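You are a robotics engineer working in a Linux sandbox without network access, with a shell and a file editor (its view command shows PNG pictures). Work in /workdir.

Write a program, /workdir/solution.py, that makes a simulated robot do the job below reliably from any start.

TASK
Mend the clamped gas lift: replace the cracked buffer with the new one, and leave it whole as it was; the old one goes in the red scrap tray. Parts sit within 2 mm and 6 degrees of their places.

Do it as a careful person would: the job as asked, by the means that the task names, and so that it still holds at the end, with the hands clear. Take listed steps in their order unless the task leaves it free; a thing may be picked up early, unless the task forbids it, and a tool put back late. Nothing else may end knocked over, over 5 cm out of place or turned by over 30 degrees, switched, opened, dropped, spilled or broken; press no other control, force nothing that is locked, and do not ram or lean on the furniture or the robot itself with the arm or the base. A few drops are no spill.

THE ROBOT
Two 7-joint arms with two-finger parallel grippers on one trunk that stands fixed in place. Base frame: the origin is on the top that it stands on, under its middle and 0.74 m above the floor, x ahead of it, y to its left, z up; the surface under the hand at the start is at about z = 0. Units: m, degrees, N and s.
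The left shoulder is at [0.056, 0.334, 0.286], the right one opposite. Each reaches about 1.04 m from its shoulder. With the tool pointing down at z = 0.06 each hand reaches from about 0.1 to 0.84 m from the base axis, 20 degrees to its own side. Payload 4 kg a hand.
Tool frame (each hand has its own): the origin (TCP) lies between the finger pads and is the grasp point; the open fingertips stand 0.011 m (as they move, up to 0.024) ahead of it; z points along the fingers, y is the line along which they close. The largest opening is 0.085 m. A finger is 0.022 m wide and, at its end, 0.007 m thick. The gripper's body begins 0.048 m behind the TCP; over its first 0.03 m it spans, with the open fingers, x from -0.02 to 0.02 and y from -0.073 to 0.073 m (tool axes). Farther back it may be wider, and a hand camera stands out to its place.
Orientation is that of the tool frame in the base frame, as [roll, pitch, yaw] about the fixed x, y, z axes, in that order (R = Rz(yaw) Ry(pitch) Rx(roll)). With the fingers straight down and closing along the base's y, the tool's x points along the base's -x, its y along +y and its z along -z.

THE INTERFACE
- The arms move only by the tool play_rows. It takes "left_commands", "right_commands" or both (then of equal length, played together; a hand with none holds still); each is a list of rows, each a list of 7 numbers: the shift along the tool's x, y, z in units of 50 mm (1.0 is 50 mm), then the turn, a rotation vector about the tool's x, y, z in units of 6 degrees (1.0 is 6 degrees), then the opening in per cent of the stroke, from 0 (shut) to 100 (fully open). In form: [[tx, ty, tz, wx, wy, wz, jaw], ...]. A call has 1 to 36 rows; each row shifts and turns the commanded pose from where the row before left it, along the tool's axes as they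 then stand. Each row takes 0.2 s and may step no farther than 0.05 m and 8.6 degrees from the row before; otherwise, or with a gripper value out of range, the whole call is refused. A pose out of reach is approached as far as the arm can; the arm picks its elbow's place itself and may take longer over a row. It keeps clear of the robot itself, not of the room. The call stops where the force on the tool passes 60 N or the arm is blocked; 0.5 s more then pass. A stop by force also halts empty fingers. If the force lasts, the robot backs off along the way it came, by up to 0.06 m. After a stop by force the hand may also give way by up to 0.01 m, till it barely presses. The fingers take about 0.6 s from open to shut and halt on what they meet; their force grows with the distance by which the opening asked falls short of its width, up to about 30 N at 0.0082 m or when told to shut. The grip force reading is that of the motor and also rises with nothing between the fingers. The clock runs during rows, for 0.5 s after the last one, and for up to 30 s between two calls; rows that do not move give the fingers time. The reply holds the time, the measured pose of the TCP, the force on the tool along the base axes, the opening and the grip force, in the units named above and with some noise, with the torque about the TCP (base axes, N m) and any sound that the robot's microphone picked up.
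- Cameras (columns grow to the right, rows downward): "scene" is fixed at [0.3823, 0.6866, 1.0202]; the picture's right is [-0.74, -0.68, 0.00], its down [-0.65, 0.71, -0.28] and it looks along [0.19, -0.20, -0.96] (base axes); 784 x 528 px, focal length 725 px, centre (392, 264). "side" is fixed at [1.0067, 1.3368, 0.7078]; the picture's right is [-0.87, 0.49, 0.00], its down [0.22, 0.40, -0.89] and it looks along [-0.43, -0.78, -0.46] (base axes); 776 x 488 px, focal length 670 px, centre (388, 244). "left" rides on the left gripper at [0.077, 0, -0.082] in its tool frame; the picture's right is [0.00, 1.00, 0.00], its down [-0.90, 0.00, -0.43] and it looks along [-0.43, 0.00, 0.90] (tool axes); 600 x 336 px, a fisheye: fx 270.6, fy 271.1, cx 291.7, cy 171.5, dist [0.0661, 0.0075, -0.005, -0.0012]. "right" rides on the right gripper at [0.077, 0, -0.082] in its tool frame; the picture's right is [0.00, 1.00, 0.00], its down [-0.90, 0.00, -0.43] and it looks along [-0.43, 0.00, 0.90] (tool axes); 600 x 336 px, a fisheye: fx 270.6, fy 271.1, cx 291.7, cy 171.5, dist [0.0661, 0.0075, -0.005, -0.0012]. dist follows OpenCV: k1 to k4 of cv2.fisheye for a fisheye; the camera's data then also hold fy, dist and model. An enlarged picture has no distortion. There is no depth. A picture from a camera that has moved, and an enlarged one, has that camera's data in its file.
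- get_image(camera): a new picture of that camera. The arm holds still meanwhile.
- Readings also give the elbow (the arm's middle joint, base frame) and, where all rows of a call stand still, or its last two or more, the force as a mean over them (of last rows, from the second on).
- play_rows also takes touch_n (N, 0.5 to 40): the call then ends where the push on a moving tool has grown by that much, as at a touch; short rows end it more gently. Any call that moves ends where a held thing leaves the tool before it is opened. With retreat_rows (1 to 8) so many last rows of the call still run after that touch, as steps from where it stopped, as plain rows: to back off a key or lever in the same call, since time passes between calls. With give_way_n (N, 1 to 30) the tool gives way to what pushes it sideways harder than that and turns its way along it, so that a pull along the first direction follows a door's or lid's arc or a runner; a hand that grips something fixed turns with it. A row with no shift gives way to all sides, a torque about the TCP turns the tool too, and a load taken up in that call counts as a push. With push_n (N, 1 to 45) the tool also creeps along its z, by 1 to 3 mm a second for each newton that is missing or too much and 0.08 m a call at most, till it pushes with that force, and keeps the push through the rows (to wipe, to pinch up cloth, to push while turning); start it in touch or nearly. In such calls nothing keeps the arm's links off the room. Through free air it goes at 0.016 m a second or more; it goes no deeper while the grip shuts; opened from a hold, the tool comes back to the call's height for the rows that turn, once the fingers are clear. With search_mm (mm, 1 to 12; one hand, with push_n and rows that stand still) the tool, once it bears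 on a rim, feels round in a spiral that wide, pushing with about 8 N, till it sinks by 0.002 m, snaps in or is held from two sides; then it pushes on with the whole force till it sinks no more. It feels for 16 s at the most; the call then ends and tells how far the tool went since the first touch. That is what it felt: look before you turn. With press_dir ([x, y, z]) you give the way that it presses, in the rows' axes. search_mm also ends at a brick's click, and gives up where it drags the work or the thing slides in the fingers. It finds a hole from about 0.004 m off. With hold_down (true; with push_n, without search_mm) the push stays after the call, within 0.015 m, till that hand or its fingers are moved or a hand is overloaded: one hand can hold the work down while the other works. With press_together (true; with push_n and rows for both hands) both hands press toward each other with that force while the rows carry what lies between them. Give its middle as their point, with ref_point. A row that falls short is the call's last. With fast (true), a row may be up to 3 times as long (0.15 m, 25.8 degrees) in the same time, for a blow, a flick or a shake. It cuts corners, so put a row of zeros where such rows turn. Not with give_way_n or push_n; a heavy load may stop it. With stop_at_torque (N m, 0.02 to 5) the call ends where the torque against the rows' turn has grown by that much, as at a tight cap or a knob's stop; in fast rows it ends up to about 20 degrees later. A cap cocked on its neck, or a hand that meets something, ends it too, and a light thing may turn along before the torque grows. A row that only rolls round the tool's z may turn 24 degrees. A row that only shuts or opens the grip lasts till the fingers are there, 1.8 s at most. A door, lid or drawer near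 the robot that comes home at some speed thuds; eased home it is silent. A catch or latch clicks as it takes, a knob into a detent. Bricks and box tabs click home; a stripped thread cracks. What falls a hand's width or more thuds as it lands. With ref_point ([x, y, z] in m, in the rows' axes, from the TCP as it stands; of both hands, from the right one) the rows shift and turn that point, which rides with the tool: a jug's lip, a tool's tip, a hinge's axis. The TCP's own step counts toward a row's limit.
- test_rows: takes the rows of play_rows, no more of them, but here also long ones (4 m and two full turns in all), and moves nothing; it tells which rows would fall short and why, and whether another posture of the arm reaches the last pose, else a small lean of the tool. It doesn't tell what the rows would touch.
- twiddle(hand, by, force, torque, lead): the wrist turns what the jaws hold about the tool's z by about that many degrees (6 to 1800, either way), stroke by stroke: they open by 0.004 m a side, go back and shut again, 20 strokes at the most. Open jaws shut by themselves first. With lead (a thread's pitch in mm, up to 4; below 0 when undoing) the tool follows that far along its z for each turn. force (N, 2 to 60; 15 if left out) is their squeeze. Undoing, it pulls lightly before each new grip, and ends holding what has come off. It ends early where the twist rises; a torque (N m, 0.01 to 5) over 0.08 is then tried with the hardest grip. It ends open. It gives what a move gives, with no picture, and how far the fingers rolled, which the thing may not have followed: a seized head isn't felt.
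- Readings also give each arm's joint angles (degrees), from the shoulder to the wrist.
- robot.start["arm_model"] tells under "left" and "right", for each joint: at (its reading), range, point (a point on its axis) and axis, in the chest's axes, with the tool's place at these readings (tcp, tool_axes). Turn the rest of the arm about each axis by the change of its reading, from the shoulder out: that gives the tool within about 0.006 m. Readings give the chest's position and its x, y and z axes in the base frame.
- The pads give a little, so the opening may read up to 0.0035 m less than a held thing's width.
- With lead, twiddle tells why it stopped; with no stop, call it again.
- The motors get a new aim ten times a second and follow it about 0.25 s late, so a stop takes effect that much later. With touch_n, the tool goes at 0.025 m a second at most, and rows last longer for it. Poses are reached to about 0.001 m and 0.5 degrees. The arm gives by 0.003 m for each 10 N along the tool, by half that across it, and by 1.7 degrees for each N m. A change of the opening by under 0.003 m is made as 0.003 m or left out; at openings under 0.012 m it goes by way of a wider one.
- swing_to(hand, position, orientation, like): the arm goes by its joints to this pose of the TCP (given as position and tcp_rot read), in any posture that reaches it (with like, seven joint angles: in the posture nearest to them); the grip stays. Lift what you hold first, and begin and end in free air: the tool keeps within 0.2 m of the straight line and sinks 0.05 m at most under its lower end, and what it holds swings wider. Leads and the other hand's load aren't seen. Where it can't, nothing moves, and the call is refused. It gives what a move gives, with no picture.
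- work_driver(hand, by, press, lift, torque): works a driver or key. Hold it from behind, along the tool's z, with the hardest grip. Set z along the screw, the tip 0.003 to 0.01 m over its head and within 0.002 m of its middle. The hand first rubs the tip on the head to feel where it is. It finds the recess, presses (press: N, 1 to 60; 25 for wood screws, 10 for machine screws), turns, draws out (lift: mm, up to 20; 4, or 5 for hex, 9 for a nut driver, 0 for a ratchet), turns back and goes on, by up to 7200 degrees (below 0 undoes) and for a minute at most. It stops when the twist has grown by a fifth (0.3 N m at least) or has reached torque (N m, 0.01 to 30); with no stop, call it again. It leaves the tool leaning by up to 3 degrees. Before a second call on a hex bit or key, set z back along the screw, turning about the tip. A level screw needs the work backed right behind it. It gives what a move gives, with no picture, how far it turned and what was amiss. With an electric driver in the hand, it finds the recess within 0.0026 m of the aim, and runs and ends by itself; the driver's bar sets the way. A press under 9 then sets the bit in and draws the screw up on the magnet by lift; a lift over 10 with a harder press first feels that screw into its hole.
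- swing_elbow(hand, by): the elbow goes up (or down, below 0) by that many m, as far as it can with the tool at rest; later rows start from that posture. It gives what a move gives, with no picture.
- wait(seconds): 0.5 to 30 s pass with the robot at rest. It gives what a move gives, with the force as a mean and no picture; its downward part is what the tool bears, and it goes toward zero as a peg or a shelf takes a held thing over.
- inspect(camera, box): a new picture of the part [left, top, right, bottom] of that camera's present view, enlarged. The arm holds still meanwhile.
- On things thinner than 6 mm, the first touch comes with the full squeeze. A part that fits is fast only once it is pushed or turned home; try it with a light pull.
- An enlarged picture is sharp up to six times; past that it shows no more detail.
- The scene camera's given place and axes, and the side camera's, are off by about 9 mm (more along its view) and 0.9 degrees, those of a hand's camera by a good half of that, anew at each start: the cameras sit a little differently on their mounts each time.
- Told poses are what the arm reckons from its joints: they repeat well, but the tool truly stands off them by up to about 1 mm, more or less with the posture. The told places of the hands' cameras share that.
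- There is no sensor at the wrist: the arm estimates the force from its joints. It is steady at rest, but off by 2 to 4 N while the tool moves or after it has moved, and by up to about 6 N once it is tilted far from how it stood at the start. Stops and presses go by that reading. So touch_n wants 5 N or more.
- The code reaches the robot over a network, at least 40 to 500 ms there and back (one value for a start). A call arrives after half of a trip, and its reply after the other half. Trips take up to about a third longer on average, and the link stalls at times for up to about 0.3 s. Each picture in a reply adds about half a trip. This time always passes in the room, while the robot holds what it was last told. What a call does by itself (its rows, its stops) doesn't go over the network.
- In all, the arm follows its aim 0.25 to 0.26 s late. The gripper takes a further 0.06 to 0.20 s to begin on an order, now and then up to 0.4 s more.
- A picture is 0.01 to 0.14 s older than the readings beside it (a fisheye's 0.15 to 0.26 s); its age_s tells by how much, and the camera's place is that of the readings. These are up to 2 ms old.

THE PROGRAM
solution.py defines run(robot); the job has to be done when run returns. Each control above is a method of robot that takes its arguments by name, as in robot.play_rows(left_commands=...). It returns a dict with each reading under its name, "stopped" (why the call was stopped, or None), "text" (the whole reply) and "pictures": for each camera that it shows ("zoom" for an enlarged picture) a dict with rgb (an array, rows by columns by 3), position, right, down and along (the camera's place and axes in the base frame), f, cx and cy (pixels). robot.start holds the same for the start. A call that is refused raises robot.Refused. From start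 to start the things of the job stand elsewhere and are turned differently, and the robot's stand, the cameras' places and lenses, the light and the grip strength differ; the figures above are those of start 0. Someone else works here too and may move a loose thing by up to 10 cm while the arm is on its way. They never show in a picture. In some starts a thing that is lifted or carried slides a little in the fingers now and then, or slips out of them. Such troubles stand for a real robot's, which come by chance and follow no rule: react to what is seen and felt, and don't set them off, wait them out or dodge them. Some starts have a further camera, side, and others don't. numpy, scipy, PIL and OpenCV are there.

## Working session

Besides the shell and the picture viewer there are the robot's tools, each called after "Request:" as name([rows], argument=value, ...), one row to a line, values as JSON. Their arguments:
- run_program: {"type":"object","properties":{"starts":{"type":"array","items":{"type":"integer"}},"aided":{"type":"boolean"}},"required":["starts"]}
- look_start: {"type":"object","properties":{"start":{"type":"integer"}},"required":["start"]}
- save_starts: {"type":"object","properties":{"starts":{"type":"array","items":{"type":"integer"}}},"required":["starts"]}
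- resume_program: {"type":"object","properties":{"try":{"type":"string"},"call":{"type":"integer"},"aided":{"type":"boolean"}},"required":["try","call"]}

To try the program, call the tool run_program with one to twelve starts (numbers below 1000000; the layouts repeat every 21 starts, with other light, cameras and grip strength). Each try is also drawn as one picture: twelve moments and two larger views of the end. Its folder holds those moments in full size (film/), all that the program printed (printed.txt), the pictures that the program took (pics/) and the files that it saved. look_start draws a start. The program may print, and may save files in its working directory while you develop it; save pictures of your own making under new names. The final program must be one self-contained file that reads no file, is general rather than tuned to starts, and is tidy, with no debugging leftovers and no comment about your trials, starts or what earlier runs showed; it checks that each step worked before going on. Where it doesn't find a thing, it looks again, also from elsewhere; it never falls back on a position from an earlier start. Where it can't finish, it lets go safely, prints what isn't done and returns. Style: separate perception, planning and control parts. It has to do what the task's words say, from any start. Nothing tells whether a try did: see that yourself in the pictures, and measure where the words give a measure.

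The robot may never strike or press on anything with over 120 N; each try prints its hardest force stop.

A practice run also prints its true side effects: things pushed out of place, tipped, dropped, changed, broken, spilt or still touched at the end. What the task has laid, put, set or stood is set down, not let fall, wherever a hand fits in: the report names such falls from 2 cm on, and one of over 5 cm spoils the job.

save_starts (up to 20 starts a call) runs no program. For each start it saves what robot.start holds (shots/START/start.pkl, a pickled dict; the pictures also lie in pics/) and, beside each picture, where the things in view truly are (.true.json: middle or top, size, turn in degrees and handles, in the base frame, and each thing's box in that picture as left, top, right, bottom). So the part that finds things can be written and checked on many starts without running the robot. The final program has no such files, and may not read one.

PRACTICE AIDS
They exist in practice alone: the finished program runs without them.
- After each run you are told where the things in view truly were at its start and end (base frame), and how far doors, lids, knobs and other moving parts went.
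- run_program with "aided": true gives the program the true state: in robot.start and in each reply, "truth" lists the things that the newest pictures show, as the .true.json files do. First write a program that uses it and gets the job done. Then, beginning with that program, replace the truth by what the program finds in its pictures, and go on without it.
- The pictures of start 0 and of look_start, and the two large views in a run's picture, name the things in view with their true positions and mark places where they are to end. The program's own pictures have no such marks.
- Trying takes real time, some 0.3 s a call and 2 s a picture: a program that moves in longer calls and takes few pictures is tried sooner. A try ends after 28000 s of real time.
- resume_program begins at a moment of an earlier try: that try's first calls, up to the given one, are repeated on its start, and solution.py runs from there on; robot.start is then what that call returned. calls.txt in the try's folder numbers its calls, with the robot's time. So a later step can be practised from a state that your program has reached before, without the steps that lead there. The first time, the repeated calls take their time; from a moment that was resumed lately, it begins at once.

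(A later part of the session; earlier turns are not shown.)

```bash
cd /workdir; cat dev/p2_perception.py
```

```text
# =============================================================================
# Perception: cameras, edge fitting, colour search and the map of the bench
# =============================================================================

GOOD_FIT = 0.36
GOOD_MATCH = 0.25


def tones(rgb):
    """Colour as log(red / green), log(blue / green) and log(green), so that light only adds to it."""
    logs = np.log(rgb.astype(np.float32) + 8)
    return np.stack([logs[..., 0] - logs[..., 1], logs[..., 2] - logs[..., 1], logs[..., 1]], axis=-1)


def likeness(seen, tone):
    """From 1 to 0: how near the tones `seen` are to `tone`, both taken against the bench's."""
    spread = max(0.12, 0.33 * np.hypot(tone[0], tone[1]))
    return np.exp(-0.5 * (((seen - tone) / [spread, spread, 0.55]) ** 2).sum(axis=-1))


def sample(image, pixels):
    """The image at these (column, row) positions; zero outside it."""
    grid = np.asarray(pixels, np.float32).reshape(-1, pixels.shape[-2], 2)
    return cv2.remap(image, grid, None, cv2.INTER_LINEAR).reshape(*pixels.shape[:-1], -1)


def picture_axes(picture):
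    return np.column_stack([picture["right"], picture["down"], picture["along"]])


class View:
    """A picture with the pose of its camera."""

    def __init__(self, picture, position=None, axes=None):
        self.rgb = np.ascontiguousarray(picture["rgb"])
        self.position = np.array(picture["position"], float) if position is None else position
        self.axes = picture_axes(picture) if axes is None else axes
        self.focal = np.array([picture["f"], picture.get("fy", picture["f"])], float)
        self.centre = np.array([picture["cx"], picture["cy"]], float)
        self.fisheye = np.array(picture["dist"], float) if picture.get("model") == "fisheye" else None
        self.size = np.array(self.rgb.shape[1::-1])
        self._edges = {}

    def project(self, points):
        local = (np.asarray(points) - self.position) @ self.axes
        if self.fisheye is None:
            return local[..., :2] / np.maximum(local[..., 2:], 1e-4) * self.focal + self.centre
        radius = np.maximum(np.linalg.norm(local[..., :2], axis=-1, keepdims=True), 1e-9)
        angle = np.arctan2(radius, local[..., 2:])
        bent = angle * np.polyval([*self.fisheye[::-1], 1], np.minimum(angle, 1.4) ** 2)
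        return local[..., :2] * bent / radius * self.focal + self.centre

    def point_at(self, pixel, z):
        """The point at height z that shows at this pixel."""
        ray = (pixel - self.centre) / self.focal
        if self.fisheye is not None:
            ray = cv2.fisheye.undistortPoints(ray.reshape(1, 1, 2), np.eye(3), self.fisheye)[0, 0]
        ray = self.axes @ [*ray, 1]
        return self.position + ray * (z - self.position[2]) / ray[2]

    def contains(self, pixels):
        return ((pixels > 2) & (pixels < self.size - 3)).all(axis=-1)

    def pixels_per_m(self, point):
        return self.focal[0] / np.linalg.norm(point - self.position)

    def tones_at(self, points):
        return tones(sample(cv2.GaussianBlur(self.rgb, (0, 0), 0.7), self.project(points)))

    def edge_field(self, blur):
        """Per pixel, the edge's strength (0 to 1) times the cosine and sine of twice its normal's angle."""
        blur = round(blur, 1)
        if blur not in self._edges:
            logs = cv2.GaussianBlur(np.log(self.rgb.astype(np.float32) + 20), (0, 0), blur)
            dx = cv2.Sobel(logs, -1, 1, 0, scale=0.31 * blur)
            dy = cv2.Sobel(logs, -1, 0, 1, scale=0.31 * blur)
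            xx, yy, xy = (np.einsum("ijk,ijk->ij", a, b) for a, b in ((dx, dx), (dy, dy), (dx, dy)))
            contrast = np.sqrt(xx + yy) + 1e-6
            self._edges[blur] = np.dstack([xx - yy, 2 * xy]) / (contrast * (contrast + 0.15))[..., None]
        return self._edges[blur]


@dataclass
class Shot:
    """A picture of the hand's camera and where the TCP was meanwhile."""

    picture: dict
    tcp: np.ndarray


class Mount:
    """Where the camera sits on the hand."""

    OFFSET = np.array([0.077, 0.0, -0.0815])
    AXES = np.array([[0, 1, 0], [-0.9028, 0, -0.4301], [-0.4301, 0, 0.9028]]).T

    def __init__(self, shift=np.zeros(3), twist=np.zeros(3)):
        self.offset, self.twist = self.OFFSET + shift, twist
        self.axes = self.AXES @ Rotation.from_rotvec(twist).as_matrix()

    def tool_axes(self, shot):
        return picture_axes(shot.picture) @ self.AXES.T

    def view(self, shot, tool=None):
        tool = self.tool_axes(shot) if tool is None else tool
        return View(shot.picture, shot.tcp + tool @ self.offset, tool @ self.axes)

    def clear_sight(self, shot, points, margin):
        """Which points show ahead of the fingers and of a load that stands `margin` out from their middle."""
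        sight = (points - shot.tcp) @ self.tool_axes(shot) - self.offset
        return sight[..., 0] * (0.028 - self.offset[2]) > (margin - self.offset[0]) * sight[..., 2]


def expected_edges(view, solid, origin, axes, spacing):
    """A solid's edge points that show in the view, from its origin, and their directions as in `edge_field`."""
    points, tangents = solid.edges(np.linalg.solve(axes, view.position - origin), spacing)
    points, tangents = points @ axes.T, tangents @ axes.T
    pixels = view.project(origin + points)
    along = view.project(origin + points + 0.1 * MM * tangents) - pixels
    angle = 2 * np.arctan2(along[:, 1], along[:, 0])
    inside = view.contains(pixels)
    return points[inside], -np.column_stack([np.cos(angle), np.sin(angle)])[inside]


def fit_solid(view, solid, guess, reach, depth=0.0, axes=np.eye(3)):
    """Lay a solid's edges on those of the picture, within `reach` sideways and `depth` in height.

    Returns the solid's origin and the fit's score, from 0 to 1.
    """
    origin, score = np.array(guess, float), 0.0
    top = axes @ UP * solid.height
    step = max(reach / 14, 0.3 * MM)
    across, deep = int(np.ceil(reach / step)), int(np.ceil(depth / step / 4))
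    for _ in range(25):
        points, directions = expected_edges(view, solid, origin, axes, max(MM, 2 * step))
        if len(points) < 20:
            return origin, 0.0
        sight = origin + top - view.position
        steps = np.mgrid[-across:across + 1, -across:across + 1, -deep:deep + 1].reshape(3, -1).T
        trials = origin + step * (steps * [1, 1, 0] + 4 * steps[:, 2:] * sight / sight[2])
        field = view.edge_field(max(1.0, 0.6 * step * view.pixels_per_m(origin + top)))
        found = sample(field, view.project(trials[:, None] + points))
        scores = np.maximum((found * directions).sum(axis=-1), 0).mean(axis=-1)
        best = scores.argmax()
        origin, score = trials[best], float(scores[best])
        if across > 2 or np.abs(steps[best]).max() < 2:
            if step < 0.06 * MM:
                break
            step *= 0.55
        across, deep = 2, 2 * min(deep, 1)
    return origin, score


def fit_grasp(mount, shot, part, grasp, opening):
    """How the part lies in the fingers, found from how it lay before. Returns that and the fit's score."""
    tool = facing(0, grasp.lean)
    view = mount.view(Shot(shot.picture, np.zeros(3)), tool)
    pivot = UP * max(part.pinch, 0)
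    squash = np.diag([1, opening / part.width if part.squeeze else 1, 1])

    def fit(tilt, middle, reach):
        axes = Rotation.from_euler("y", tilt, degrees=True).as_matrix() @ squash
        origin, score = fit_solid(view, part.solid, middle - axes @ pivot, reach, reach, axes)
        return score, tilt, origin + axes @ pivot, origin

    def merit(trial):
        return trial[0] - 0.006 * min(abs(trial[1]), 6)

    middle = tool @ grasp.origin + pivot
    best = fit(0.0, middle, 2 * MM)
    if best[0] < 1.25 * GOOD_FIT:
        best = max([best] + [fit(tilt, middle, 8 * MM) for tilt in np.arange(-24.0, 25, 4)], key=merit)
    for step in (3.0, 3.0, 1.5, 0.7, 0.3):
        best = max([best] + [fit(best[1] + turn, best[2], 0.9 * MM) for turn in (-step, step)], key=merit)
    score, tilt, _, origin = best
    return Grasp(tool.T @ origin, grasp.lean + tilt), score


def calibrate(shots, solid, origin):
    """The camera's mount and the solid's place from shots all round it; its height is taken as given.

    Returns those and the largest misfit of a shot.
    """
    unknown = np.r_[np.zeros(6), origin[:2]]
    mark = UP * (solid.height - 0.02)

    def seen_from(shot, values):
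        view = Mount(values[:3], values[3:6]).view(shot)
        return view.axes.T @ (at_height(values[6:], origin[2]) + mark - view.position)

    def misfits(values, sights):
        errors = np.array([seen_from(shot, values) for shot in shots]) - sights
        rays = sights / np.linalg.norm(sights, axis=1)[:, None]
        return errors - 0.8 * rays * (errors * rays).sum(axis=1)[:, None]

    def residuals(values, sights):
        return np.r_[misfits(values, sights).ravel() / (0.2 * MM), values[:3] / (5 * MM), values[3:6] / 0.008]

    for reach in (18 * MM, 3 * MM, 1 * MM):
        views = [Mount(unknown[:3], unknown[3:6]).view(shot) for shot in shots]
        fits = [fit_solid(view, solid, at_height(unknown[6:], origin[2]), reach, reach)[0] for view in views]
        sights = np.array([view.axes.T @ (fit + mark - view.position) for view, fit in zip(views, fits)])
        unknown = least_squares(residuals, unknown, args=(sights,), x_scale=MM, loss="soft_l1", f_scale=2).x
    worst = np.linalg.norm(misfits(unknown, sights), axis=1).max()
    return Mount(unknown[:3], unknown[3:6]), at_height(unknown[6:], origin[2]), worst


def spot_lift(view):
    """Rough places of what looks like a red cap on a black sleeve, the likeliest first."""
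    picture = tones(cv2.GaussianBlur(view.rgb, (0, 0), 0.7))
    usual = np.median(picture.reshape(-1, 3), axis=0)
    red = (picture[..., 0] - usual[0] > 0.55).astype(np.uint8)
    count, _, stats, centres = cv2.connectedComponentsWithStats(red)
    found = []
    for i in range(1, count):
        top = view.point_at(centres[i], CAP_TOP - 0.012)
        size = np.sqrt(stats[i, cv2.CC_STAT_AREA] * 4 / np.pi) / view.pixels_per_m(top)
        if top[2] > view.position[2] or not 0.016 < size < 0.040 or flat_distance(top, SHOULDER) > 0.85:
            continue
        sleeve = np.vstack([circle(top, 0.020, 0.145)] + [circle(top, 0.01, z, 6) for z in (0.05, 0.07, 0.09)])
        dark = np.mean(view.tones_at(sleeve)[:, 2] < usual[2] - 0.3)
        if dark > 0.7:
            found.append((dark, at_height(top, 0.0)))
    return [place for _, place in sorted(found, key=lambda item: -item[0])]


class Bench:
    """A map of the bench round the lift: which cells are bare, as far as the pictures showed."""

    CELL = 0.002
    LOW = 0.035   # what isn't bare is taken to be this high
    SLOPE = 1.5   # wide areas that aren't bench may rise this steeply, as the leaflet does

    def __init__(self, lift):
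        offsets = np.mgrid[-250:150, -250:150].transpose(1, 2, 0) * self.CELL
        self.cells = np.dstack([offsets + lift[:2], np.full(offsets.shape[:2], lift[2])])
        self.bare = np.zeros(offsets.shape[:2], bool)
        self.z = lift[2]
        self.tone = None

    def shadow(self, eye, place, radius, height):
        """The cells that an upright cylinder covers or hides from `eye`."""
        hidden = np.zeros_like(self.bare)
        for z in np.linspace(0, height, 2 + int(height / 0.02)):
            scale = (eye[2] - self.z) / (eye[2] - self.z - z)
            hidden |= flat_distance(self.cells, eye[:2] + (place[:2] - eye[:2]) * scale) < radius * scale
        return hidden

    def learn_tone(self, view, seen):
        """Take the bench's colour from the blue that fills much of a view."""
        colours = view.tones_at(self.cells)[seen]
        blueness = colours[:, 1] - colours[:, 0]
        self.tone = np.median(colours[blueness > np.percentile(blueness, 85) - 0.06], axis=0)

    def update(self, view, seen):
        """Enter a view. A steep look overrules what was known; a slanting one can only show cells bare."""
        colours = view.tones_at(self.cells) - self.tone
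        bare = (np.hypot(colours[..., 0], colours[..., 1]) < 0.13) & (np.abs(colours[..., 2]) < 0.7)
        bare = cv2.medianBlur(bare.astype(np.uint8), 3).astype(bool)
        steep = flat_distance(self.cells, view.position) < 0.62 * (view.position[2] - self.z)
        self.bare[seen & steep] = False
        self.bare |= bare & seen

    def mark(self, place, radius, bare):
        self.bare[flat_distance(self.cells, place) < radius] = bare

    def distance_from(self, cells):
        return cv2.distanceTransform((~cells).astype(np.uint8), cv2.DIST_L2, 5) * self.CELL

    def beyond(self):
        """The wide areas that aren't bench: the floor, the leaflet and what wasn't seen."""
        return self.distance_from(self.distance_from(self.bare) > 0.07) < 0.07

    def heights(self):
        return np.where(self.bare, 0.0, np.maximum(self.LOW, self.SLOPE * self.distance_from(~self.beyond())))

    def match(self, view, seen, tone, z, inside, around):
        """For each cell, by how much more the shape `inside` has the tone at height z than its border `around`."""
        alike = likeness(view.tones_at(self.cells + z * UP) - self.tone, tone).astype(np.float32) * seen
        means, shares = [], []
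        for kernel in (inside, around):
            kernel = (kernel / kernel.sum()).astype(np.float32)
            shares.append(cv2.filter2D(seen.astype(np.float32), -1, kernel, borderType=cv2.BORDER_CONSTANT))
            means.append(cv2.filter2D(alike, -1, kernel, borderType=cv2.BORDER_CONSTANT) / (shares[-1] + 1e-3))
        return (means[0] - means[1]) * np.minimum(1, np.minimum(*shares) / 0.5)

    def find_part(self, view, seen, part):
        """Rough places of round patches with the part's colour and size, with their scores."""
        radius, z = part.solid.radius, 0.8 * part.solid.height
        distance = np.hypot(*np.mgrid[-22:23, -22:23]) * self.CELL
        inside = (distance < radius - MM) & (distance > 0.35 * radius)
        around = (distance > radius + 3 * MM) & (distance < radius + 9 * MM)
        scores = self.match(view, seen, part.tone, z, inside, around)
        scores[self.distance_from(~self.beyond()) > 0.005] = 0
        peaks = (scores == cv2.dilate(scores, np.ones((9, 9), np.uint8))) & (scores > GOOD_MATCH)
        return list(zip(self.cells[peaks], scores[peaks]))

    def find_tray(self, view, seen):
        """The likeliest place of the tray and the score of that find."""
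        offsets = np.mgrid[-48:49, -48:49].transpose(1, 2, 0) * self.CELL
        finds = []
        for turn in np.arange(0, 180, 10):
            out = Tray(np.zeros(3), turn).outside(offsets)
            scores = self.match(view, seen, TRAY_TONE, 0.8 * TRAY_RIM, (out < 0) & (out > -0.02),
                                (out > 0.002) & (out < 0.014))
            cell = np.unravel_index(scores.argmax(), scores.shape)
            finds.append((Tray(self.cells[cell].copy(), turn), scores[cell]))
        return max(finds, key=lambda find: find[1])
```

```bash
cd /workdir; cat dev/p3_planning.py dev/p4_control.py
```

```text
# =============================================================================
# Planning: reach, room for the hand, places to stand parts on
# =============================================================================

TRAVEL = 0.207      # height of the TCP at which the fingers pass over everything
AMPLE_ROOM = 0.012


def bearing(place):
    return np.degrees(np.arctan2(place[1] - SHOULDER[1], place[0] - SHOULDER[0]))


def easy_yaw(place):
    """The yaw that keeps the camera on the robot's side and the wrist off its stop."""
    return bearing(place) - 22


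def outward(place):
    return at_height(place - SHOULDER, 0.0) / flat_distance(place, SHOULDER)


def wrist_of(tcp, yaw, lean):
    return tcp - facing(yaw, lean)[:, 2] * WRIST_TO_TCP


def within_reach(tcp, yaw, lean):
    """The pose drawn back towards the shoulder as far as the arm's length asks."""
    tcp = np.array(tcp, float)
    while np.linalg.norm(wrist_of(tcp, yaw, lean) - SHOULDER) > UPPER_ARM + FOREARM - 0.012:
        tcp -= 0.002 * outward(tcp)
    return tcp


def comfortable(tcp, yaw, lean):
    """Whether the arm holds this pose with its elbow up, neither stretched nor folded, and its wrist bent."""
    span = wrist_of(tcp, yaw, lean) - SHOULDER
    length = np.linalg.norm(span)
    if not 0.30 < length < UPPER_ARM + FOREARM - 0.012:
        return False
    dip = np.arccos((length ** 2 + FOREARM ** 2 - UPPER_ARM ** 2) / (2 * length * FOREARM))
    pitch = np.arcsin(span[2] / length) - dip
    ahead = outward(span + SHOULDER)
    forearm, fingers = np.cos(pitch) * ahead + np.sin(pitch) * UP, facing(yaw, lean)[:, 2]
    return forearm @ fingers < np.cos(np.radians(14)) and fingers @ ahead < forearm @ ahead


def room_for_hand(obstacles, tcp, yaw, lean, opening):
    """The hand's least distance from the obstacles' tops; negative where it would run into one."""
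    if len(obstacles) == 0:
        return np.inf
    x, y, z = ((obstacles - tcp) @ facing(yaw, lean)).T[..., None]
    x_from, x_to, y_from, y_to, front = hand_boxes(opening).T
    gaps = np.stack([np.maximum(x_from - x, x - x_to), np.maximum(y_from - abs(y), abs(y) - y_to), z - front])
    return (np.linalg.norm(np.maximum(gaps, 0), axis=0) + np.minimum(gaps.max(axis=0), 0)).min()


def plan_hand(obstacles, place, grasps, opening):
    """The grasp and yaw with which the hand fits best at a place. Returns them and the room left."""
    near = obstacles[flat_distance(obstacles, place) < 0.14]
    options = []
    for rank, grasp in enumerate(grasps):
        for turn in range(0, 310, 15):
            yaw = easy_yaw(place) - turn
            tcp = grasp.tcp_for(place, yaw)
            if comfortable(tcp, yaw, grasp.lean):
                room = min(room_for_hand(near, tcp, yaw, grasp.lean, opening), AMPLE_ROOM)
                options.append((room - 0.004 * rank - 4e-6 * turn, grasp, yaw, room))
                if room == AMPLE_ROOM:
                    break
    if not options:
        return None, None, -np.inf
    return max(options, key=lambda option: option[0])[1:]


def plan_parking(bench, obstacles, part, grasp, keep_from, other_hand):
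    """A bare place to stand the part on, and the yaw for that.

    Places are the better, the more room they have, and the farther they are from the
    bench's edges and from the points in `keep_from`.
    """
    cells = bench.cells[::3, ::3]
    room = bench.distance_from(~bench.bare)[::3, ::3] - part.solid.radius
    inland = bench.distance_from(bench.beyond())[::3, ::3]
    apart = np.min([flat_distance(cells, point) for point in keep_from], axis=0)
    radius = flat_distance(cells, SHOULDER)
    merit = (np.minimum(room, 0.034) + 0.3 * np.minimum(inland, 0.07) + 0.25 * np.minimum(apart, 0.14)
             - 0.1 * np.maximum(radius - 0.58, 0) + (-0.01 if part.solid is SLEEVE else 0.01) * radius)
    usable = (room > 0.008) & (radius > 0.37) & (radius < 0.68) & (flat_distance(cells, other_hand) > 0.23)
    plans = []
    for _ in range(25):
        if not usable.any():
            break
        place = cells[np.unravel_index(np.where(usable, merit, -1).argmax(), merit.shape)].copy()
        _, yaw, left = plan_hand(obstacles, place, [grasp], part.opening)
        plans.append((left, place, yaw))
        if left >= 0.7 * AMPLE_ROOM:
            break
        usable &= flat_distance(cells, place) > 0.02
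    left, place, yaw = max(plans, key=lambda plan: plan[0], default=(-1, None, None))
    if left < 0:
        raise Failure(f"there is no free place for the {part.name}")
    return place, yaw


def lookouts(lift, around=None):
    """Poses (TCP, yaw) from which the bench shows, those over `around` first."""
    ahead = outward(lift)
    poses = [] if around is None else [(at_height(around + shift * ahead, 0.26), 0) for shift in (0.04, -0.06)]
    poses += [(at_height(lift - back * ahead, z), turn)
              for turn in (0, 180, 90) for back, z in ((0.0, 0.24), (0.14, 0.32), (0.27, 0.32))]
    return [(within_reach(tcp, 0, 0), easy_yaw(tcp) - turn) for tcp, turn in poses]


# =============================================================================
# Control: the left arm, its fingers and its camera
# =============================================================================

class Dropped(Setback):
    """The load has left the fingers."""


class Arm:
    """Moves the left hand and keeps account of the pose that it is told to hold."""

    def __init__(self, robot):
        self.robot = robot
        self.reply = robot.start
        self.lens = robot.start["pictures"]["left"]
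        self.opening = min(self.width, FULL_OPENING)
        self.loaded = False
        self._aim_where_it_is()

    @property
    def position(self):
        return np.array(self.reply["left_position"], float)

    @property
    def axes(self):
        return Rotation.from_euler("xyz", self.reply["left_tcp_rot"], degrees=True).as_matrix()

    @property
    def width(self):
        return self.reply["left_gripper_width"]

    @property
    def push(self):
        """How hard the hand presses down."""
        return self.reply["left_force"][2]

    def heard(self, *sounds):
        lines = [line for line in self.reply["text"].splitlines() if line.startswith("heard")]
        return any(sound in line for sound in sounds for line in lines)

    def _aim_where_it_is(self):
        self.aim, self.aim_axes = self.position, self.axes
        across, fingers = self.aim_axes[:, 1], self.aim_axes[:, 2]
        yaw = np.degrees(np.arctan2(-across[0], across[1]))
        wound = bearing(self.aim) - 176 - self.reply["left_joint angles"][6]
        self.yaw = yaw + 360 * round((wound - yaw) / 360)
        self.lean = np.degrees(np.arcsin(fingers @ np.cross(across, UP)))

    def _play(self, rows, **options):
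        """Play rows; tells whether they ran to their end."""
        for first in range(0, len(rows), 36):
            self.reply = self.robot.play_rows(left_commands=rows[first:first + 36], **options)
            if self.reply["stopped"]:
                self._aim_where_it_is()
            if self.loaded and (not self.grips() or "left the tool" in (self.reply["stopped"] or "")):
                self.loaded = False
                raise Dropped("it left the fingers")
            if self.reply["stopped"]:
                return False
        return True

    def _row(self, shift=(0, 0, 0), turn=(0, 0, 0)):
        return [*(float(s) / 0.05 for s in shift), *(float(t) / 6 for t in turn), 100 * self.opening / FULL_OPENING]

    def move(self, position=None, yaw=None, lean=None, opening=None, step=0.04, rest=0, **options):
        """Move the aim along a straight line; tells whether nothing stopped it."""
        position = self.aim if position is None else np.array(position, float)
        start = np.array([self.yaw, self.lean])
        end = np.array([self.yaw if yaw is None else yaw, self.lean if lean is None else lean])
        self.opening = self.opening if opening is None else float(opening)
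        mismatch = np.degrees(Rotation.from_matrix(self.aim_axes.T @ facing(*start)).magnitude())
        count = int(np.ceil(max(np.linalg.norm(position - self.aim) / step, np.linalg.norm(end - start) / 7, 1)))
        targets = [facing(*start)] * (mismatch > 1) + [facing(*angles) for angles in
                                                       np.linspace(start, end, count + 1)[1:]]
        rows, shift = [], (position - self.aim) / len(targets)
        for target in targets:
            turn = Rotation.from_matrix(self.aim_axes.T @ target).as_rotvec(degrees=True)
            turn *= min(1, 8.4 / max(np.linalg.norm(turn), 1e-9))
            rows.append(self._row(self.aim_axes.T @ shift, turn))
            self.aim_axes = self.aim_axes @ Rotation.from_rotvec(turn, degrees=True).as_matrix()
        self.aim, (self.yaw, self.lean) = position, end
        return self._play(rows + [self._row()] * rest, **options)

    def go(self, position, yaw=None, lean=None, opening=None, step=0.04, rest=0):
        """Move through free air and make sure of arriving."""
        position = np.array(position, float)
        yaw, lean = self.yaw if yaw is None else yaw, self.lean if lean is None else lean
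        for _ in range(3):
            if not self.move(position, yaw, lean, opening, step, rest):
                raise Setback("the arm was stopped on its way")
            askew = np.degrees(Rotation.from_matrix(self.axes.T @ facing(yaw, lean)).magnitude())
            if np.linalg.norm(self.position - position) < 3 * MM and askew < 0.8:
                return
            self._play([self._row()] * 2)
            self._aim_where_it_is()
        raise Setback("the arm doesn't get to where it should")

    def rise(self, z, step=0.04):
        """Go straight up to this height, or as near it as the arm reaches."""
        if self.aim[2] < z - MM:
            self.go(within_reach(at_height(self.aim, z), self.yaw, self.lean), step=step)

    def settle(self, target, tolerance):
        """Come down on a point until it is met within `tolerance`, per axis. Tells what error is left."""
        self.go(target + 0.007 * UP, step=0.006)
        allowance = 0.8 * (self.aim - self.position)
        for attempt in range(5):
            if attempt:
                self.move(target + allowance + 0.005 * UP, step=0.005)
            self.move(target + allowance, step=0.003, rest=1)
            error = target - self.position
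            if (np.abs(error) < tolerance).all():
                break
            allowance += np.clip(0.7 * error, -1.5 * MM, 1.5 * MM)
        return error

    def lower(self, z, step=0.004, **options):
        """Aim straight down for this height. Tells how far above it the hand stays."""
        self.move(at_height(self.aim, z), step=step, rest=1, **options)
        return self.position[2] - z

    def feel_height(self, expected):
        """The TCP's height where the hand, coming down, rests lightly on something near `expected`."""
        for z in expected + np.arange(3, -12, -3) * MM:
            if self.lower(z, step=0.003) > 2.2 * MM:
                return self.position[2]
        raise Setback("the fingers feel nothing where they should")

    def grips(self):
        return self.width > 0.008 and self.reply["left_grasp_force"] > 3

    def grip(self, opening):
        self.opening = float(opening)
        self._play([self._row()])
        if not self.grips():
            self._play([self._row()] * 2)

    def release(self, opening):
        self.loaded = False
        self.opening = float(opening)
        self._play([self._row()] * 3)

    def swing(self, position, yaw, lean, joints):
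        """Go to a pose in the posture nearest to these joint angles."""
        angles = Rotation.from_matrix(facing(yaw, lean)).as_euler("xyz", degrees=True)
        try:
            self.reply = self.robot.swing_to(hand="left", position=[float(v) for v in position],
                                             orientation=[float(v) for v in angles],
                                             like=[float(v) for v in joints])
        except self.robot.Refused as refusal:
            raise Setback("the arm can't change its posture here") from refusal
        if self.reply["stopped"]:
            self._aim_where_it_is()
            raise Setback("the arm was stopped while changing its posture")
        self.aim, self.aim_axes, self.yaw, self.lean = np.array(position), facing(yaw, lean), yaw, lean

    def raise_elbow(self):
        """Bring the elbow back over the arm's plane if it has strayed or the wrist has turned over."""
        joints = self.reply["left_joint angles"]
        if abs(joints[2]) > 30 or abs(joints[4]) > 80:
            heading = bearing(self.aim)
            self.swing(self.aim, self.yaw, self.lean, [-heading, 45, 0, 70, 0, 65, heading - 176 - self.yaw])

    def wide_shot(self):
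        return Shot(self.robot.get_image(camera="left")["pictures"]["left"], self.position)

    def close_shot(self, mount, points):
        """An enlarged picture that takes in these points."""
        view = View(self.lens, self.position + self.axes @ mount.offset, self.axes @ mount.axes)
        pixels = view.project(points)
        side = np.clip(np.ptp(pixels, axis=0).max(), 100, view.size.min() - 2)
        corner = np.clip((pixels.min(axis=0) + pixels.max(axis=0) - side) / 2, 0, view.size - side - 1)
        box = [int(v) for v in (*corner, *(corner + side))]
        return Shot(self.robot.inspect(camera="left", box=box)["pictures"]["zoom"], self.position)
```

```bash
cd /workdir; cat dev/p5_job.py; cat dev/hooks.py
```

```text
# =============================================================================
# The job
# =============================================================================

ATTEMPTS = 6


class Job:
    """The steps of the repair, each of which checks its result."""

    def __init__(self, robot):
        self.robot = robot
        self.arm = Arm(robot)
        self.mount = Mount()
        self.parts = lift_parts()
        self.cap, _, self.sleeve, *_, self.old_buffer, self.new_buffer = self.parts
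        self.lift = self.bench = self.tray = None
        self.held = self.grasp = None
        self.cap_is_fast = True

    # ---- looking ------------------------------------------------------------

    def close_look(self, solid, origin, margin, top=None):
        """An enlarged shot of where a solid is thought to be, or of its `top` m only."""
        bottom = origin[2] + (0 if top is None else max(0, solid.height - top))
        radius = solid.radius + margin
        points = np.vstack([circle(origin, radius, bottom), circle(origin, radius, origin[2] + solid.height)])
        return self.arm.close_shot(self.mount, points)

    def tall_things(self):
        """Place, radius and height of what stands high on the bench."""
        things = [(self.lift, 0.026, CAP_TOP) if self.sleeve.on_rod else (self.lift, 0.015, ROD_TOP)]
        if self.sleeve.place is not None:
            things.append((self.sleeve.place, SLEEVE.radius + 0.002, SLEEVE.height))
        return things

    def survey(self):
        """Take a wide shot and enter it in the map. Returns the view and the cells that it shows."""
        shot, bench = self.arm.wide_shot(), self.bench
        view = self.mount.view(shot)
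        margin = 0.014 if self.held is None else self.held.solid.radius + 0.012
        seen = view.contains(view.project(bench.cells)) & self.mount.clear_sight(shot, bench.cells, margin)
        seen &= flat_distance(bench.cells, view.position) < 1.3 * view.position[2]
        hidden = [bench.shadow(view.position, *thing) for thing in self.tall_things()]
        if bench.tone is None:
            bench.learn_tone(view, seen & ~hidden[0])
        bench.update(view, seen & ~np.any(hidden, axis=0))
        return view, seen & ~hidden[0]

    def obstacles(self, but=None):
        """The tops of all that the hand must keep clear of, but for one part."""
        bench = self.bench
        heights = bench.heights()
        if self.tray is not None:
            heights[self.tray.outside(bench.cells) < -0.010] = 0
        for place, radius, height in self.tall_things():
            if but is None or place is not but.place:
                heights[flat_distance(bench.cells, place) < radius] = height
        if but is not None:
            heights[flat_distance(bench.cells, but.place) < but.solid.radius + 0.004] = 0
        return (bench.cells + heights[..., None] * UP)[heights > 0]

    def find_lift(self):
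        """Find the lift in the room's pictures, then from close by with the hand's camera."""
        arm, shape = self.arm, outer_shape(self.parts[:3])
        pictures = self.robot.start["pictures"]
        for turn in (0, 25, -20):
            if turn:
                aside = Rotation.from_euler("z", turn, degrees=True).apply(self.home - SHOULDER) + SHOULDER
                arm.go(aside, easy_yaw(aside), 0)
                pictures = {name: self.robot.get_image(camera=name)["pictures"][name] for name in ("left", "scene")}
            views = [View(pictures[name]) for name in ("left", "scene", "side") if name in pictures]
            for guess in [guess for view in views for guess in spot_lift(view)]:
                back = within_reach(at_height(guess - 0.03 * outward(guess), 0.25), 0, 0)
                arm.go(back, easy_yaw(guess), 0, FULL_OPENING, rest=2)
                for place in spot_lift(self.mount.view(arm.wide_shot())):
                    view = self.mount.view(self.close_look(shape, place, 0.02, top=0.05))
                    origin, score = fit_solid(view, shape, place, 0.015, 0.015)
                    if score > 0.8 * GOOD_FIT:
                        return view.point_at(view.project(origin + CAP_TOP * UP), CAP_TOP) * [1, 1, 0]
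        raise Failure("the gas lift wasn't found")

    def gauge_lift(self):
        """Place the lift and the camera's mount exactly: by shots from four sides and a touch on the cap."""
        arm, shape = self.arm, outer_shape(self.parts[:3])
        self.home = arm.position
        for _ in range(3):
            lift, shots = self.find_lift(), []
            for back, z, turn in ((0.04, 0.25, 0), (0, 0.212, 270), (0.03, 0.215, 270), (0, 0.212, 180),
                                  (0, 0.212, 90), (0, 0.212, 0)):
                tcp = within_reach(at_height(lift - back * outward(lift), z), 0, 0)
                arm.go(tcp, easy_yaw(lift) - turn, rest=2)
                shots.append(self.close_look(shape, lift, 0.014, top=0.04))
            mount, lift, misfit = calibrate(shots, shape, lift)
            if misfit < MM:
                break
        else:
            raise Failure("the pictures of the lift don't agree")
        arm.go(at_height(lift, TRAVEL), opening=0)
        lift[2] = arm.feel_height(CAP_TOP + SHUT_FINGERTIP) - SHUT_FINGERTIP - CAP_TOP
        self.mount = Mount(mount.offset - Mount.OFFSET - lift[2] * UP, mount.twist)
        self.lift = lift
        arm.rise(TRAVEL)

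    def map_bench(self):
        """Map the bench from above and note where the tray and the new buffer are."""
        self.bench = Bench(self.lift)
        trays, buffers = [], []
        for tcp, yaw in lookouts(self.lift)[2::-1]:
            self.arm.go(tcp, yaw, 0, FULL_OPENING, rest=2)
            view, seen = self.survey()
            trays.append(self.bench.find_tray(view, seen))
            buffers.append((view, seen))
        tray, score = max(trays, key=lambda find: find[1])
        self.tray = tray if score > GOOD_MATCH else None
        finds = [find for view, seen in buffers for find in self.bench.find_part(view, seen, self.new_buffer)]
        self.new_buffer.place = max(finds, key=lambda find: find[1], default=(None,))[0]

    def search_poses(self, place):
        """Take the hand over a place and then over the whole bench, yielding a survey at each stop."""
        if place is not None:
            self.travel(place + 0.015 * outward(place), easy_yaw(place), self.upright_lean())
            yield self.survey()
        for tcp, yaw in lookouts(self.lift, place):
            self.arm.rise(TRAVEL)
            self.arm.go(tcp, yaw, 0, rest=2)
            yield self.survey()

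    def find_tray(self):
        """Find the tray, and see it again from right above."""
        for _ in range(3):
            known = None if self.tray is None else self.tray.middle
            for view, seen in self.search_poses(known):
                tray, score = self.bench.find_tray(view, seen)
                if score > 1.6 * GOOD_MATCH:
                    self.tray = tray
                    if known is not None and flat_distance(known, tray.middle) < 0.012:
                        return
                    break
        raise Failure("the scrap tray wasn't found")

    def candidates(self, part):
        """Places where the part may be, as the search goes on."""
        others = [other.place for other in self.parts if other is not part and other.place is not None]
        known, tried = part.place, []
        for view, seen in self.search_poses(known):
            finds = self.bench.find_part(view, seen, part)
            finds.sort(key=lambda find: (0 if known is None else 3 * flat_distance(find[0], known)) - find[1])
            for place, _ in finds[:3]:
                if all(flat_distance(place, other) > 0.012 for other in others + tried):
                    tried.append(place)
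                    yield place, view

    def is_on_seat(self, part):
        """Look whether the part is on the rod, where it belongs."""
        self.travel(self.lift, easy_yaw(self.lift), 0, FULL_OPENING)
        seat = self.seat_of(part)
        view = self.mount.view(self.close_look(part.solid, seat, 0.008, top=0.04))
        origin, score = fit_solid(view, part.solid, seat, 1.5 * MM)
        return score > GOOD_FIT and flat_distance(origin, seat) < 1.6 * MM

    def check_grasp(self):
        """Look how the held part lies in the fingers now."""
        arm, part = self.arm, self.held
        origin = arm.position + arm.axes @ self.grasp.origin
        shot = self.close_look(part.solid, origin, 0.007)
        grasp, score = fit_grasp(self.mount, shot, part, self.grasp, arm.width)
        if score < GOOD_FIT:
            raise Setback(f"the {part.name} doesn't lie as it should in the fingers")
        self.grasp = grasp

    # ---- moving -------------------------------------------------------------

    def seat_of(self, part):
        loose = CAP_TRAVEL if part is self.cap and not self.cap_is_fast else 0
        return self.lift + (part.seat + loose) * UP

    def upright_lean(self):
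        return 0 if self.held is None else self.grasp.lean

    def travel_height(self):
        """The TCP's height at which the hand and its load pass over the lift."""
        if self.held is None:
            return TRAVEL
        return max(TRAVEL, self.grasp.tcp_for(self.lift + (ROD_TOP + 0.014) * UP, 0)[2])

    def travel(self, place, yaw, lean, opening=None):
        """Rise and go over a place."""
        z = self.travel_height()
        self.arm.rise(z)
        self.arm.go(within_reach(at_height(place, z), yaw, lean), yaw, lean, opening, rest=2)

    def close_on(self, part, grasp):
        """Close the fingers and make sure that it is the part which they hold."""
        arm = self.arm
        arm.grip(part.squeeze)
        least = part.squeeze or part.width - (2.6 * MM if part is self.sleeve else 1.3 * MM)
        if not (arm.grips() and least - 0.3 * MM < arm.width < part.width + 1.2 * MM):
            arm.release(part.opening)
            raise Setback(f"the fingers didn't close on the {part.name}")
        arm.loaded, self.held, self.grasp = True, part, grasp

    def let_go(self):
        self.arm.release(self.held.opening)
        self.held = self.grasp = None

    def take_off(self, part):
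        """Grip the topmost part and draw it off the rod."""
        arm, yaw = self.arm, easy_yaw(self.lift)
        grasp = planned_grasp(part, part.pinch, part.lean)
        tcp = grasp.tcp_for(self.seat_of(part), yaw)
        self.travel(tcp, yaw, grasp.lean, part.opening)
        arm.settle(tcp, [1.2 * MM, 1.2 * MM, 0.7 * MM])
        self.close_on(part, grasp)
        arm.rise(self.travel_height(), step=0.006)
        part.on_rod = False

    def pull_cap(self, attempt):
        """Pull the cap off. The hand leans out and the elbow goes aside, where the arm is strongest."""
        arm, heading = self.arm, bearing(self.lift)
        grasp, yaw = planned_grasp(self.cap, 0.0007, 38 if attempt else 30), heading - 36
        tcp = grasp.tcp_for(self.lift + self.cap.seat * UP, yaw)
        self.travel(tcp, yaw, grasp.lean, self.cap.opening)
        arm.swing(tcp + 0.04 * UP, yaw, grasp.lean, [-42 - heading, 60, -75, 82, 55, 50, -165])
        arm.settle(tcp, [1.2 * MM, 1.2 * MM, 0.7 * MM])
        self.close_on(self.cap, grasp)
        arm.move(arm.aim + 0.045 * UP, step=0.002)
        if arm.position[2] < tcp[2] + 0.02:
            arm.move(arm.position)
            self.let_go()
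            raise Setback("the cap doesn't come off")
        self.cap.on_rod = self.cap_is_fast = False
        arm.raise_elbow()

    def set_down(self, place, yaw):
        """Lower the held part, which is over this place, until it or the fingertips rest; then let go."""
        arm, part, grasp = self.arm, self.held, self.grasp
        tcp = grasp.tcp_for(place, yaw)
        lowest_finger = (facing(yaw, grasp.lean) @ [0.011, 0, fingertip(part.width)])[2]
        rest = max(tcp[2], place[2] - lowest_finger)
        arm.go(at_height(tcp, rest + 0.036), yaw, grasp.lean)
        if arm.lower(rest - 1.5 * MM, step=0.005, touch_n=14) > 0.009:
            raise Setback(f"something is in the way under the {part.name}")
        part.place = place
        self.let_go()
        self.bench.mark(place, part.solid.radius + MM, bare=False)
        arm.rise(rest + 0.03, step=0.015)

    def park(self):
        """Stand the held part on a bare place of the bench."""
        part = self.held
        if part is self.sleeve:
            self.check_grasp()
        keep_from = [thing[0] for thing in self.tall_things()]
        if part is self.sleeve:
            keep_from += [place for place in (self.new_buffer.place, self.tray and self.tray.middle)
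                          if place is not None]
        place = None
        for _ in range(4):
            obstacles = self.obstacles()
            if place is not None:
                room = self.bench.distance_from(~self.bench.bare)[flat_distance(self.bench.cells, place) < MM]
                _, yaw, left = plan_hand(obstacles, place, [self.grasp], part.opening)
                if left > 0.002 and room.min() > part.solid.radius + 0.004:
                    self.travel(self.grasp.tcp_for(place, yaw), yaw, self.grasp.lean)
                    return self.set_down(place, yaw)
            place, yaw = plan_parking(self.bench, obstacles, part, self.grasp, keep_from,
                                      self.arm.reply["right_position"])
            if part is not self.sleeve and abs(self.grasp.lean) < 10:
                self.travel(place + 0.015 * outward(place), yaw, self.grasp.lean)
                self.survey()
        raise Setback(f"no place stays free for the {part.name}")

    def scrap(self):
        """Stand the held part in the tray and see that it is there."""
        part = self.held
        self.find_tray()
        place = self.tray.middle + TRAY_FLOOR * UP
        _, yaw, _ = plan_hand(self.obstacles(), place, [self.grasp], part.opening)
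        if yaw is None:
            raise Failure("the scrap tray is out of reach")
        self.travel(self.grasp.tcp_for(place, yaw), yaw, self.grasp.lean)
        self.set_down(place, yaw)
        if not self.is_in_tray(part):
            raise Setback(f"the {part.name} isn't in the tray")

    def is_in_tray(self, part):
        self.find_tray()
        view = self.mount.view(self.close_look(part.solid, self.tray.middle, 0.05))
        origin, score = fit_solid(view, part.solid, self.tray.middle + TRAY_FLOOR * UP, 0.03)
        return score > 0.8 * GOOD_FIT and self.tray.outside(origin) < -0.012

    def fetch(self, part):
        """Find a part on the bench and pick it up."""
        arm = self.arm
        pinch = max(part.pinch, 0.0) if part.solid is not CAGE else 0.0
        grasps = [planned_grasp(part, pinch, lean) for lean in (part.lean, part.lean + 12, part.lean + 24)]
        for place, view in self.candidates(part):
            if flat_distance(place, arm.position) > 0.04:
                self.travel(place + 0.015 * outward(place), easy_yaw(place), 0)
                view, _ = self.survey()
            part.place = place
            self.bench.bare |= self.bench.shadow(view.position, place, part.solid.radius + 0.003, part.solid.height)
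            grasp, yaw, room = plan_hand(self.obstacles(but=part), place, grasps, part.opening)
            if yaw is None:
                continue
            self.travel(grasp.tcp_for(place, yaw), yaw, grasp.lean, part.opening)
            above = part.solid.height - pinch + 0.028
            arm.go(grasp.tcp_for(place, yaw) + above * UP, rest=2)
            origin = self.recognise(part, place)
            if origin is None:
                continue
            part.place, tcp = origin, grasp.tcp_for(origin, yaw)
            arm.go(tcp + (above - 0.005) * UP)
            if arm.lower(tcp[2] - (0 if pinch else 1.5 * MM), step=0.005, touch_n=14) > 0.005:
                raise Setback(f"the fingers don't get down round the {part.name}")
            self.close_on(part, Grasp(arm.axes.T @ (origin - arm.position) * [1, 0, 1], grasp.lean))
            part.place = None
            self.bench.mark(origin, part.solid.radius + 0.004, bare=True)
            arm.rise(arm.aim[2] + 0.02, step=0.006)
            return
        raise Failure(f"the {part.name} wasn't found")

    def recognise(self, part, place):
        """Where exactly the part stands, if it is what a close look at this place shows."""
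        view = self.mount.view(self.close_look(part.solid, place, 0.010, top=0.05))
        origin, score = fit_solid(view, part.solid, place, 0.009)
        if score < 1.25 * GOOD_FIT:
            raised = fit_solid(view, part.solid, place + 0.006 * UP, 0.012, 0.008)
            if raised[1] > score + 0.08 and raised[0][2] > place[2] + 1.5 * MM:
                origin, score = raised
        rivals = [fit_solid(view, solid, origin, 0.003)[1] for solid in (WASHER, RACE, CAGE) if solid is not part.solid]
        return origin if score > max(GOOD_FIT, *rivals) else None

    def put_on(self):
        """Thread the held part on the rod and lower it to its seat."""
        arm, part, yaw = self.arm, self.held, easy_yaw(self.lift)
        for _ in range(3):
            self.travel(self.grasp.tcp_for(self.lift, yaw), yaw, self.grasp.lean)
            self.check_grasp()
            if not part.lean - 3 - 0.5 * part.lean < self.grasp.lean < 42:
                raise Setback(f"the {part.name} has turned in the fingers")
            tcp = self.grasp.tcp_for(self.lift, yaw)
            arm.go(at_height(tcp, arm.aim[2]), lean=self.grasp.lean)
            arm.settle(tcp + (ROD_TOP + 2.5 * MM) * UP, [0.6 * MM, 0.6 * MM, 1.5 * MM])
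            sag = arm.position[2] - arm.aim[2]
            if all(self.pass_ledge(tcp[2] + ledge, sag) for ledge in part.ledges):
                seat = tcp[2] + self.seat_of(part)[2] - self.lift[2]
                arm.lower(seat - 1.8 * MM - sag, step=0.005)
                if abs(arm.position[2] - seat) < 1.6 * MM + 0.3 * MM:
                    part.on_rod = True
                    self.let_go()
                    arm.rise(TRAVEL, step=0.015)
                    if self.is_on_seat(part):
                        return
                    raise Setback(f"the {part.name} isn't on its seat")
            arm.rise(self.travel_height(), step=0.006)
        raise Setback(f"the {part.name} doesn't go on the rod")

    def pass_ledge(self, z, sag):
        """Lower the TCP gently past a height at which its load may catch; tells whether it got past."""
        arm = self.arm
        if arm.position[2] > z + 0.008:
            arm.lower(z + 0.003 - sag, step=0.006)
        arm.lower(z - 3.2 * MM - sag, step=0.002)
        return arm.position[2] < z - 1.5 * MM

    def press_cap(self):
        """Press the cap with the shut fingertips until it clicks, and feel that it is home."""
        arm = self.arm
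        home = self.lift[2] + CAP_TOP + SHUT_FINGERTIP
        for _ in range(3):
            self.travel(self.lift, easy_yaw(self.lift), 0, opening=0)
            loose = arm.feel_height(home + CAP_TRAVEL)
            clicked = False
            while not clicked and arm.push < 47 and arm.aim[2] > home - 0.05:
                arm.lower(arm.aim[2] - 0.004, step=0.002)
                clicked = arm.heard("snap", "click") or arm.position[2] < loose - 0.7 * CAP_TRAVEL
            arm.rise(TRAVEL, step=0.01)
            if arm.feel_height(home) < home + (0.7 if clicked else 0.35) * CAP_TRAVEL:
                self.cap_is_fast = True
                arm.rise(TRAVEL)
                return
        raise Failure("the cap doesn't click home")

    # ---- steps --------------------------------------------------------------

    def recover(self, part):
        """After a setback: free the hand and find out whether the part is on the rod."""
        arm = self.arm
        if self.held is not None and not arm.loaded:
            part.place = None if part.on_rod else at_height(arm.position, self.lift[2])
            self.let_go()
        if self.held is not None and part.on_rod:
            self.let_go()
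        arm.rise(self.travel_height(), step=0.015)
        arm.raise_elbow()
        if self.held is not None:
            self.park()
        elif part.place is None or flat_distance(part.place, self.lift) < 0.04:
            part.on_rod = self.is_on_seat(part)
            part.place = None if part.on_rod else self.lift

    def persevere(self, part, attempt_step):
        """Try a step again and again, with the hand freed in between."""
        setback = None
        for attempt in range(ATTEMPTS):
            try:
                if setback is not None:
                    self.recover(part)
                return attempt_step(attempt)
            except Setback as error:
                setback = error
        raise Failure(f"{part.name}: {setback}")

    def remove(self, part):
        def attempt_step(attempt):
            if not part.on_rod:
                self.fetch(part)
            elif part is self.cap:
                self.pull_cap(attempt)
            else:
                self.take_off(part)
            self.scrap() if part is self.old_buffer else self.park()
            self.arm.rise(TRAVEL)
            self.arm.raise_elbow()

        self.persevere(part, attempt_step)

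    def refit(self, part):
        def attempt_step(_):
            if not part.on_rod:
                self.fetch(part)
                self.put_on()

        self.persevere(part, attempt_step)

    def check_scrap(self):
        if not self.is_in_tray(self.old_buffer):
            self.remove(self.old_buffer)

    def steps(self):
        stack = self.parts[:self.parts.index(self.old_buffer)]
        return [
            ("find the lift", self.gauge_lift),
            ("survey the bench", self.map_bench),
            *[(f"take off the {part.name}", lambda part=part: self.remove(part)) for part in stack],
            ("put the cracked buffer in the scrap tray", lambda: self.remove(self.old_buffer)),
            *[(f"fit the {part.name}", lambda part=part: self.refit(part))
              for part in [self.new_buffer] + stack[::-1]],
            ("press the cap home", self.press_cap),
            ("check the scrap tray", self.check_scrap),
        ]

    def withdraw(self):
        """Put down what is still held and take the hand away from the work."""
        arm = self.arm
        if self.held is not None:
            self.recover(self.held)
        arm.rise(TRAVEL)
        if self.lift is not None:
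            tcp, yaw = lookouts(self.lift)[2]
            arm.go(tcp, yaw, 0, FULL_OPENING)


def run(robot):
    job = Job(robot)
    steps = job.steps()
    try:
        while steps:
            steps[0][1]()
            steps.pop(0)
        print("The buffer is replaced, the lift is whole and the old buffer is in the scrap tray.")
    except (Failure, robot.Refused) as failure:
        print(f"Stopped: {failure}. Not done: {'; '.join(name for name, _ in steps)}.")
    try:
        job.withdraw()
    except (Failure, robot.Refused) as failure:
        print(f"The hand could not be withdrawn: {failure}.")


# ---- development logging (not part of the final program)
import pickle as _pk, time as _time, traceback as _tb
np.set_printoptions(suppress=True, linewidth=200, precision=1)
_S={'n':0,'job':None,'shots':[],'truth':None}
def _mm(v): return np.round(np.asarray(v)*1000,1)
def _log(*a): print(f"[{_S['n']}]",*a)
class _Robot:
    def __init__(s,r): s._r=r; s.start=r.start; s.Refused=r.Refused
    def __getattr__(s,name):
        f=getattr(s._r,name)
        def g(**k):
            try: r=f(**k)
            except s._r.Refused as e: _log('REFUSED',name,e); raise
            _S['n']+=1
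            if r.get('truth') and r.get('pictures'): _S['truth']=r['truth']
            ex=[x[:110] for x in r['text'].split('\n') if x.startswith(('heard','stopped','row','it ','the '))] if name in('play_rows','swing_to') else []
            if ex or name=='swing_to': _log('   !',name,*ex,'p',_mm(r['left_position']),'F',r['left_force'],'w',r['left_gripper_width'],'q',np.round(r['left_joint angles']).astype(int))
            return r
        return g
def _wrap(owner,name,after=None,before=None):
    isdict=isinstance(owner,dict); f=owner[name] if isdict else getattr(owner,name)
    def g(*a,**k):
        if before: before(*a,**k)
        try: r=f(*a,**k)
        except Setback as e:
            if not getattr(e,'_l',0): e._l=1; j=_S['job']; _log('SETBACK in',name,':',e,'p',_mm(j.arm.position),'aim',_mm(j.arm.aim),'w',j.arm.width,'q',np.round(j.arm.reply['left_joint angles']).astype(int))
            raise
        if after: after(r,*a,**k)
        return r
    if isdict: owner[name]=g
    else: setattr(owner,name,g)
def _keep(r,arm,*a):
    j=_S['job']; ok,b=cv2.imencode('.png',np.ascontiguousarray(r.picture['rgb']))
    _S['shots'].append(dict(n=_S['n'],why=[f.name for f in _tb.extract_stack() if f.name not in('g','_keep','run','<lambda>')][-4:],pic={**r.picture,'rgb':None},png=b,tcp=r.tcp,w=arm.width,held=j.held and j.held.name,grasp=j.grasp and (j.grasp.origin,j.grasp.lean),truth=_S['truth']))
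_wrap(Arm,'wide_shot',_keep); _wrap(Arm,'close_shot',_keep); _wrap(Arm,'go'); _wrap(Arm,'move')
_wrap(Arm,'settle',lambda r,arm,*a:_S.__setitem__('settle',f"{_mm(r)}/{_S['n']-_S['n0']}"),lambda *a:_S.__setitem__('n0',_S['n']))
_wrap(Arm,'feel_height',lambda r,arm,e:_log('  felt',_mm(r),'exp',_mm(e),'F',arm.push))
_G=globals()
_wrap(_G,'calibrate',lambda r,*a:_log('calib',_mm(r[0].offset),np.degrees(r[0].twist).round(2),_mm(r[1]),'misfit',_mm(r[2])))
_wrap(_G,'fit_solid',lambda r,*a,**k:_S.setdefault('fits',[]).append(r))
_wrap(_G,'fit_grasp',lambda r,m,s,p,g,w:_log('  grasp',_mm(g.origin),'->',_mm(r[0].origin),'lean %.1f->%.1f score %.2f w %.1f'%(g.lean,r[0].lean,r[1],w*1000)))
_wrap(_G,'plan_hand',lambda r,*a:_S.__setitem__('hand',r))
def _h(): g,y,r=_S['hand']; return 'yaw %.0f lean %.0f room %.0f'%(y,g.lean,r*1000) if g else 'unreachable'
_wrap(Job,'map_bench',lambda r,j:_log('tray',j.tray and (_mm(j.tray.middle),int(j.tray.turn)),'buffer',None if j.new_buffer.place is None else _mm(j.new_buffer.place),'tone',j.bench.tone.round(2).tolist()))
_wrap(Bench,'find_tray',lambda r,*a:_S.__setitem__('ts',r[1]))
_wrap(Job,'find_tray',lambda r,j:_log('  tray',_mm(j.tray.middle),j.tray.turn,'%.2f'%_S['ts']))
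_wrap(Bench,'find_part',lambda r,*a:_S.__setitem__('fp',' '.join('%d,%d:%.2f'%(p[0]*1000,p[1]*1000,s) for p,s in sorted(r,key=lambda x:-x[1])[:4])))
_wrap(Job,'recognise',lambda r,j,p,pl:_log('  seen',p.name,_mm(pl),'->',None if r is None else _mm(r),[round(f[1],2) for f in _S['fits']],_h(),'|',_S['fp']),lambda *a:_S.__setitem__('fits',[]))
_wrap(Job,'is_on_seat',lambda r,j,p:_log('  seat',p.name,r,_mm(_S['fits'][-1][0]-j.seat_of(p))[:2],'%.2f'%_S['fits'][-1][1]))
_wrap(Job,'is_in_tray',lambda r,j,p:_log('  intray',r,_mm(_S['fits'][-1][0]),'%.2f'%_S['fits'][-1][1]))
_wrap(Job,'close_on',lambda r,j,p,g:_log('grip',p.name,'w',_mm(j.arm.width),'g',j.arm.reply['left_grasp_force'],'z',_mm(j.arm.position[2]),'settle',_S.pop('settle','')))
_wrap(Job,'set_down',lambda r,j,pl,y:_log('  set',_mm(pl),_h(),'q',np.round(j.arm.reply['left_joint angles']).astype(int)))
_wrap(Job,'pass_ledge',lambda r,j,z,s:_log('  ledge',r,_mm(j.arm.position[2]-z),'F',j.arm.reply['left_force'],'settle',_S.pop('settle','')) if not r or 'settle' in _S else None)
_wrap(Job,'let_go',None,lambda j:_log('  seated dz',_mm(j.arm.position+j.arm.axes@j.grasp.origin-j.seat_of(j.held)),'F',j.arm.reply['left_force']) if j.held.on_rod else None)
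for _n in('park','scrap','fetch','put_on','pull_cap','take_off','check_grasp','recover'): _wrap(Job,_n)
_wrap(Job,'recover',None,lambda j,p:_log('RECOVER',p.name))
_init=Job.__init__
def _i(s,r): _S['job']=s; _init(s,r)
Job.__init__=_i
_run=run
def run(robot):
    t=_time.time()
    try: _run(_Robot(robot))
    finally:
        j=_S['job']
        _pk.dump(dict(shots=_S['shots'],mount=(j.mount.offset,j.mount.twist),lift=j.lift,bare=j.bench and j.bench.bare,tone=j.bench and j.bench.tone),open('log.pkl','wb'))
        print('calls',_S['n'],'pics',len(_S['shots']),'cpu %.0f'%_time.process_time(),'real %.0f'%(_time.time()-t))
        print(' '*2500)
```

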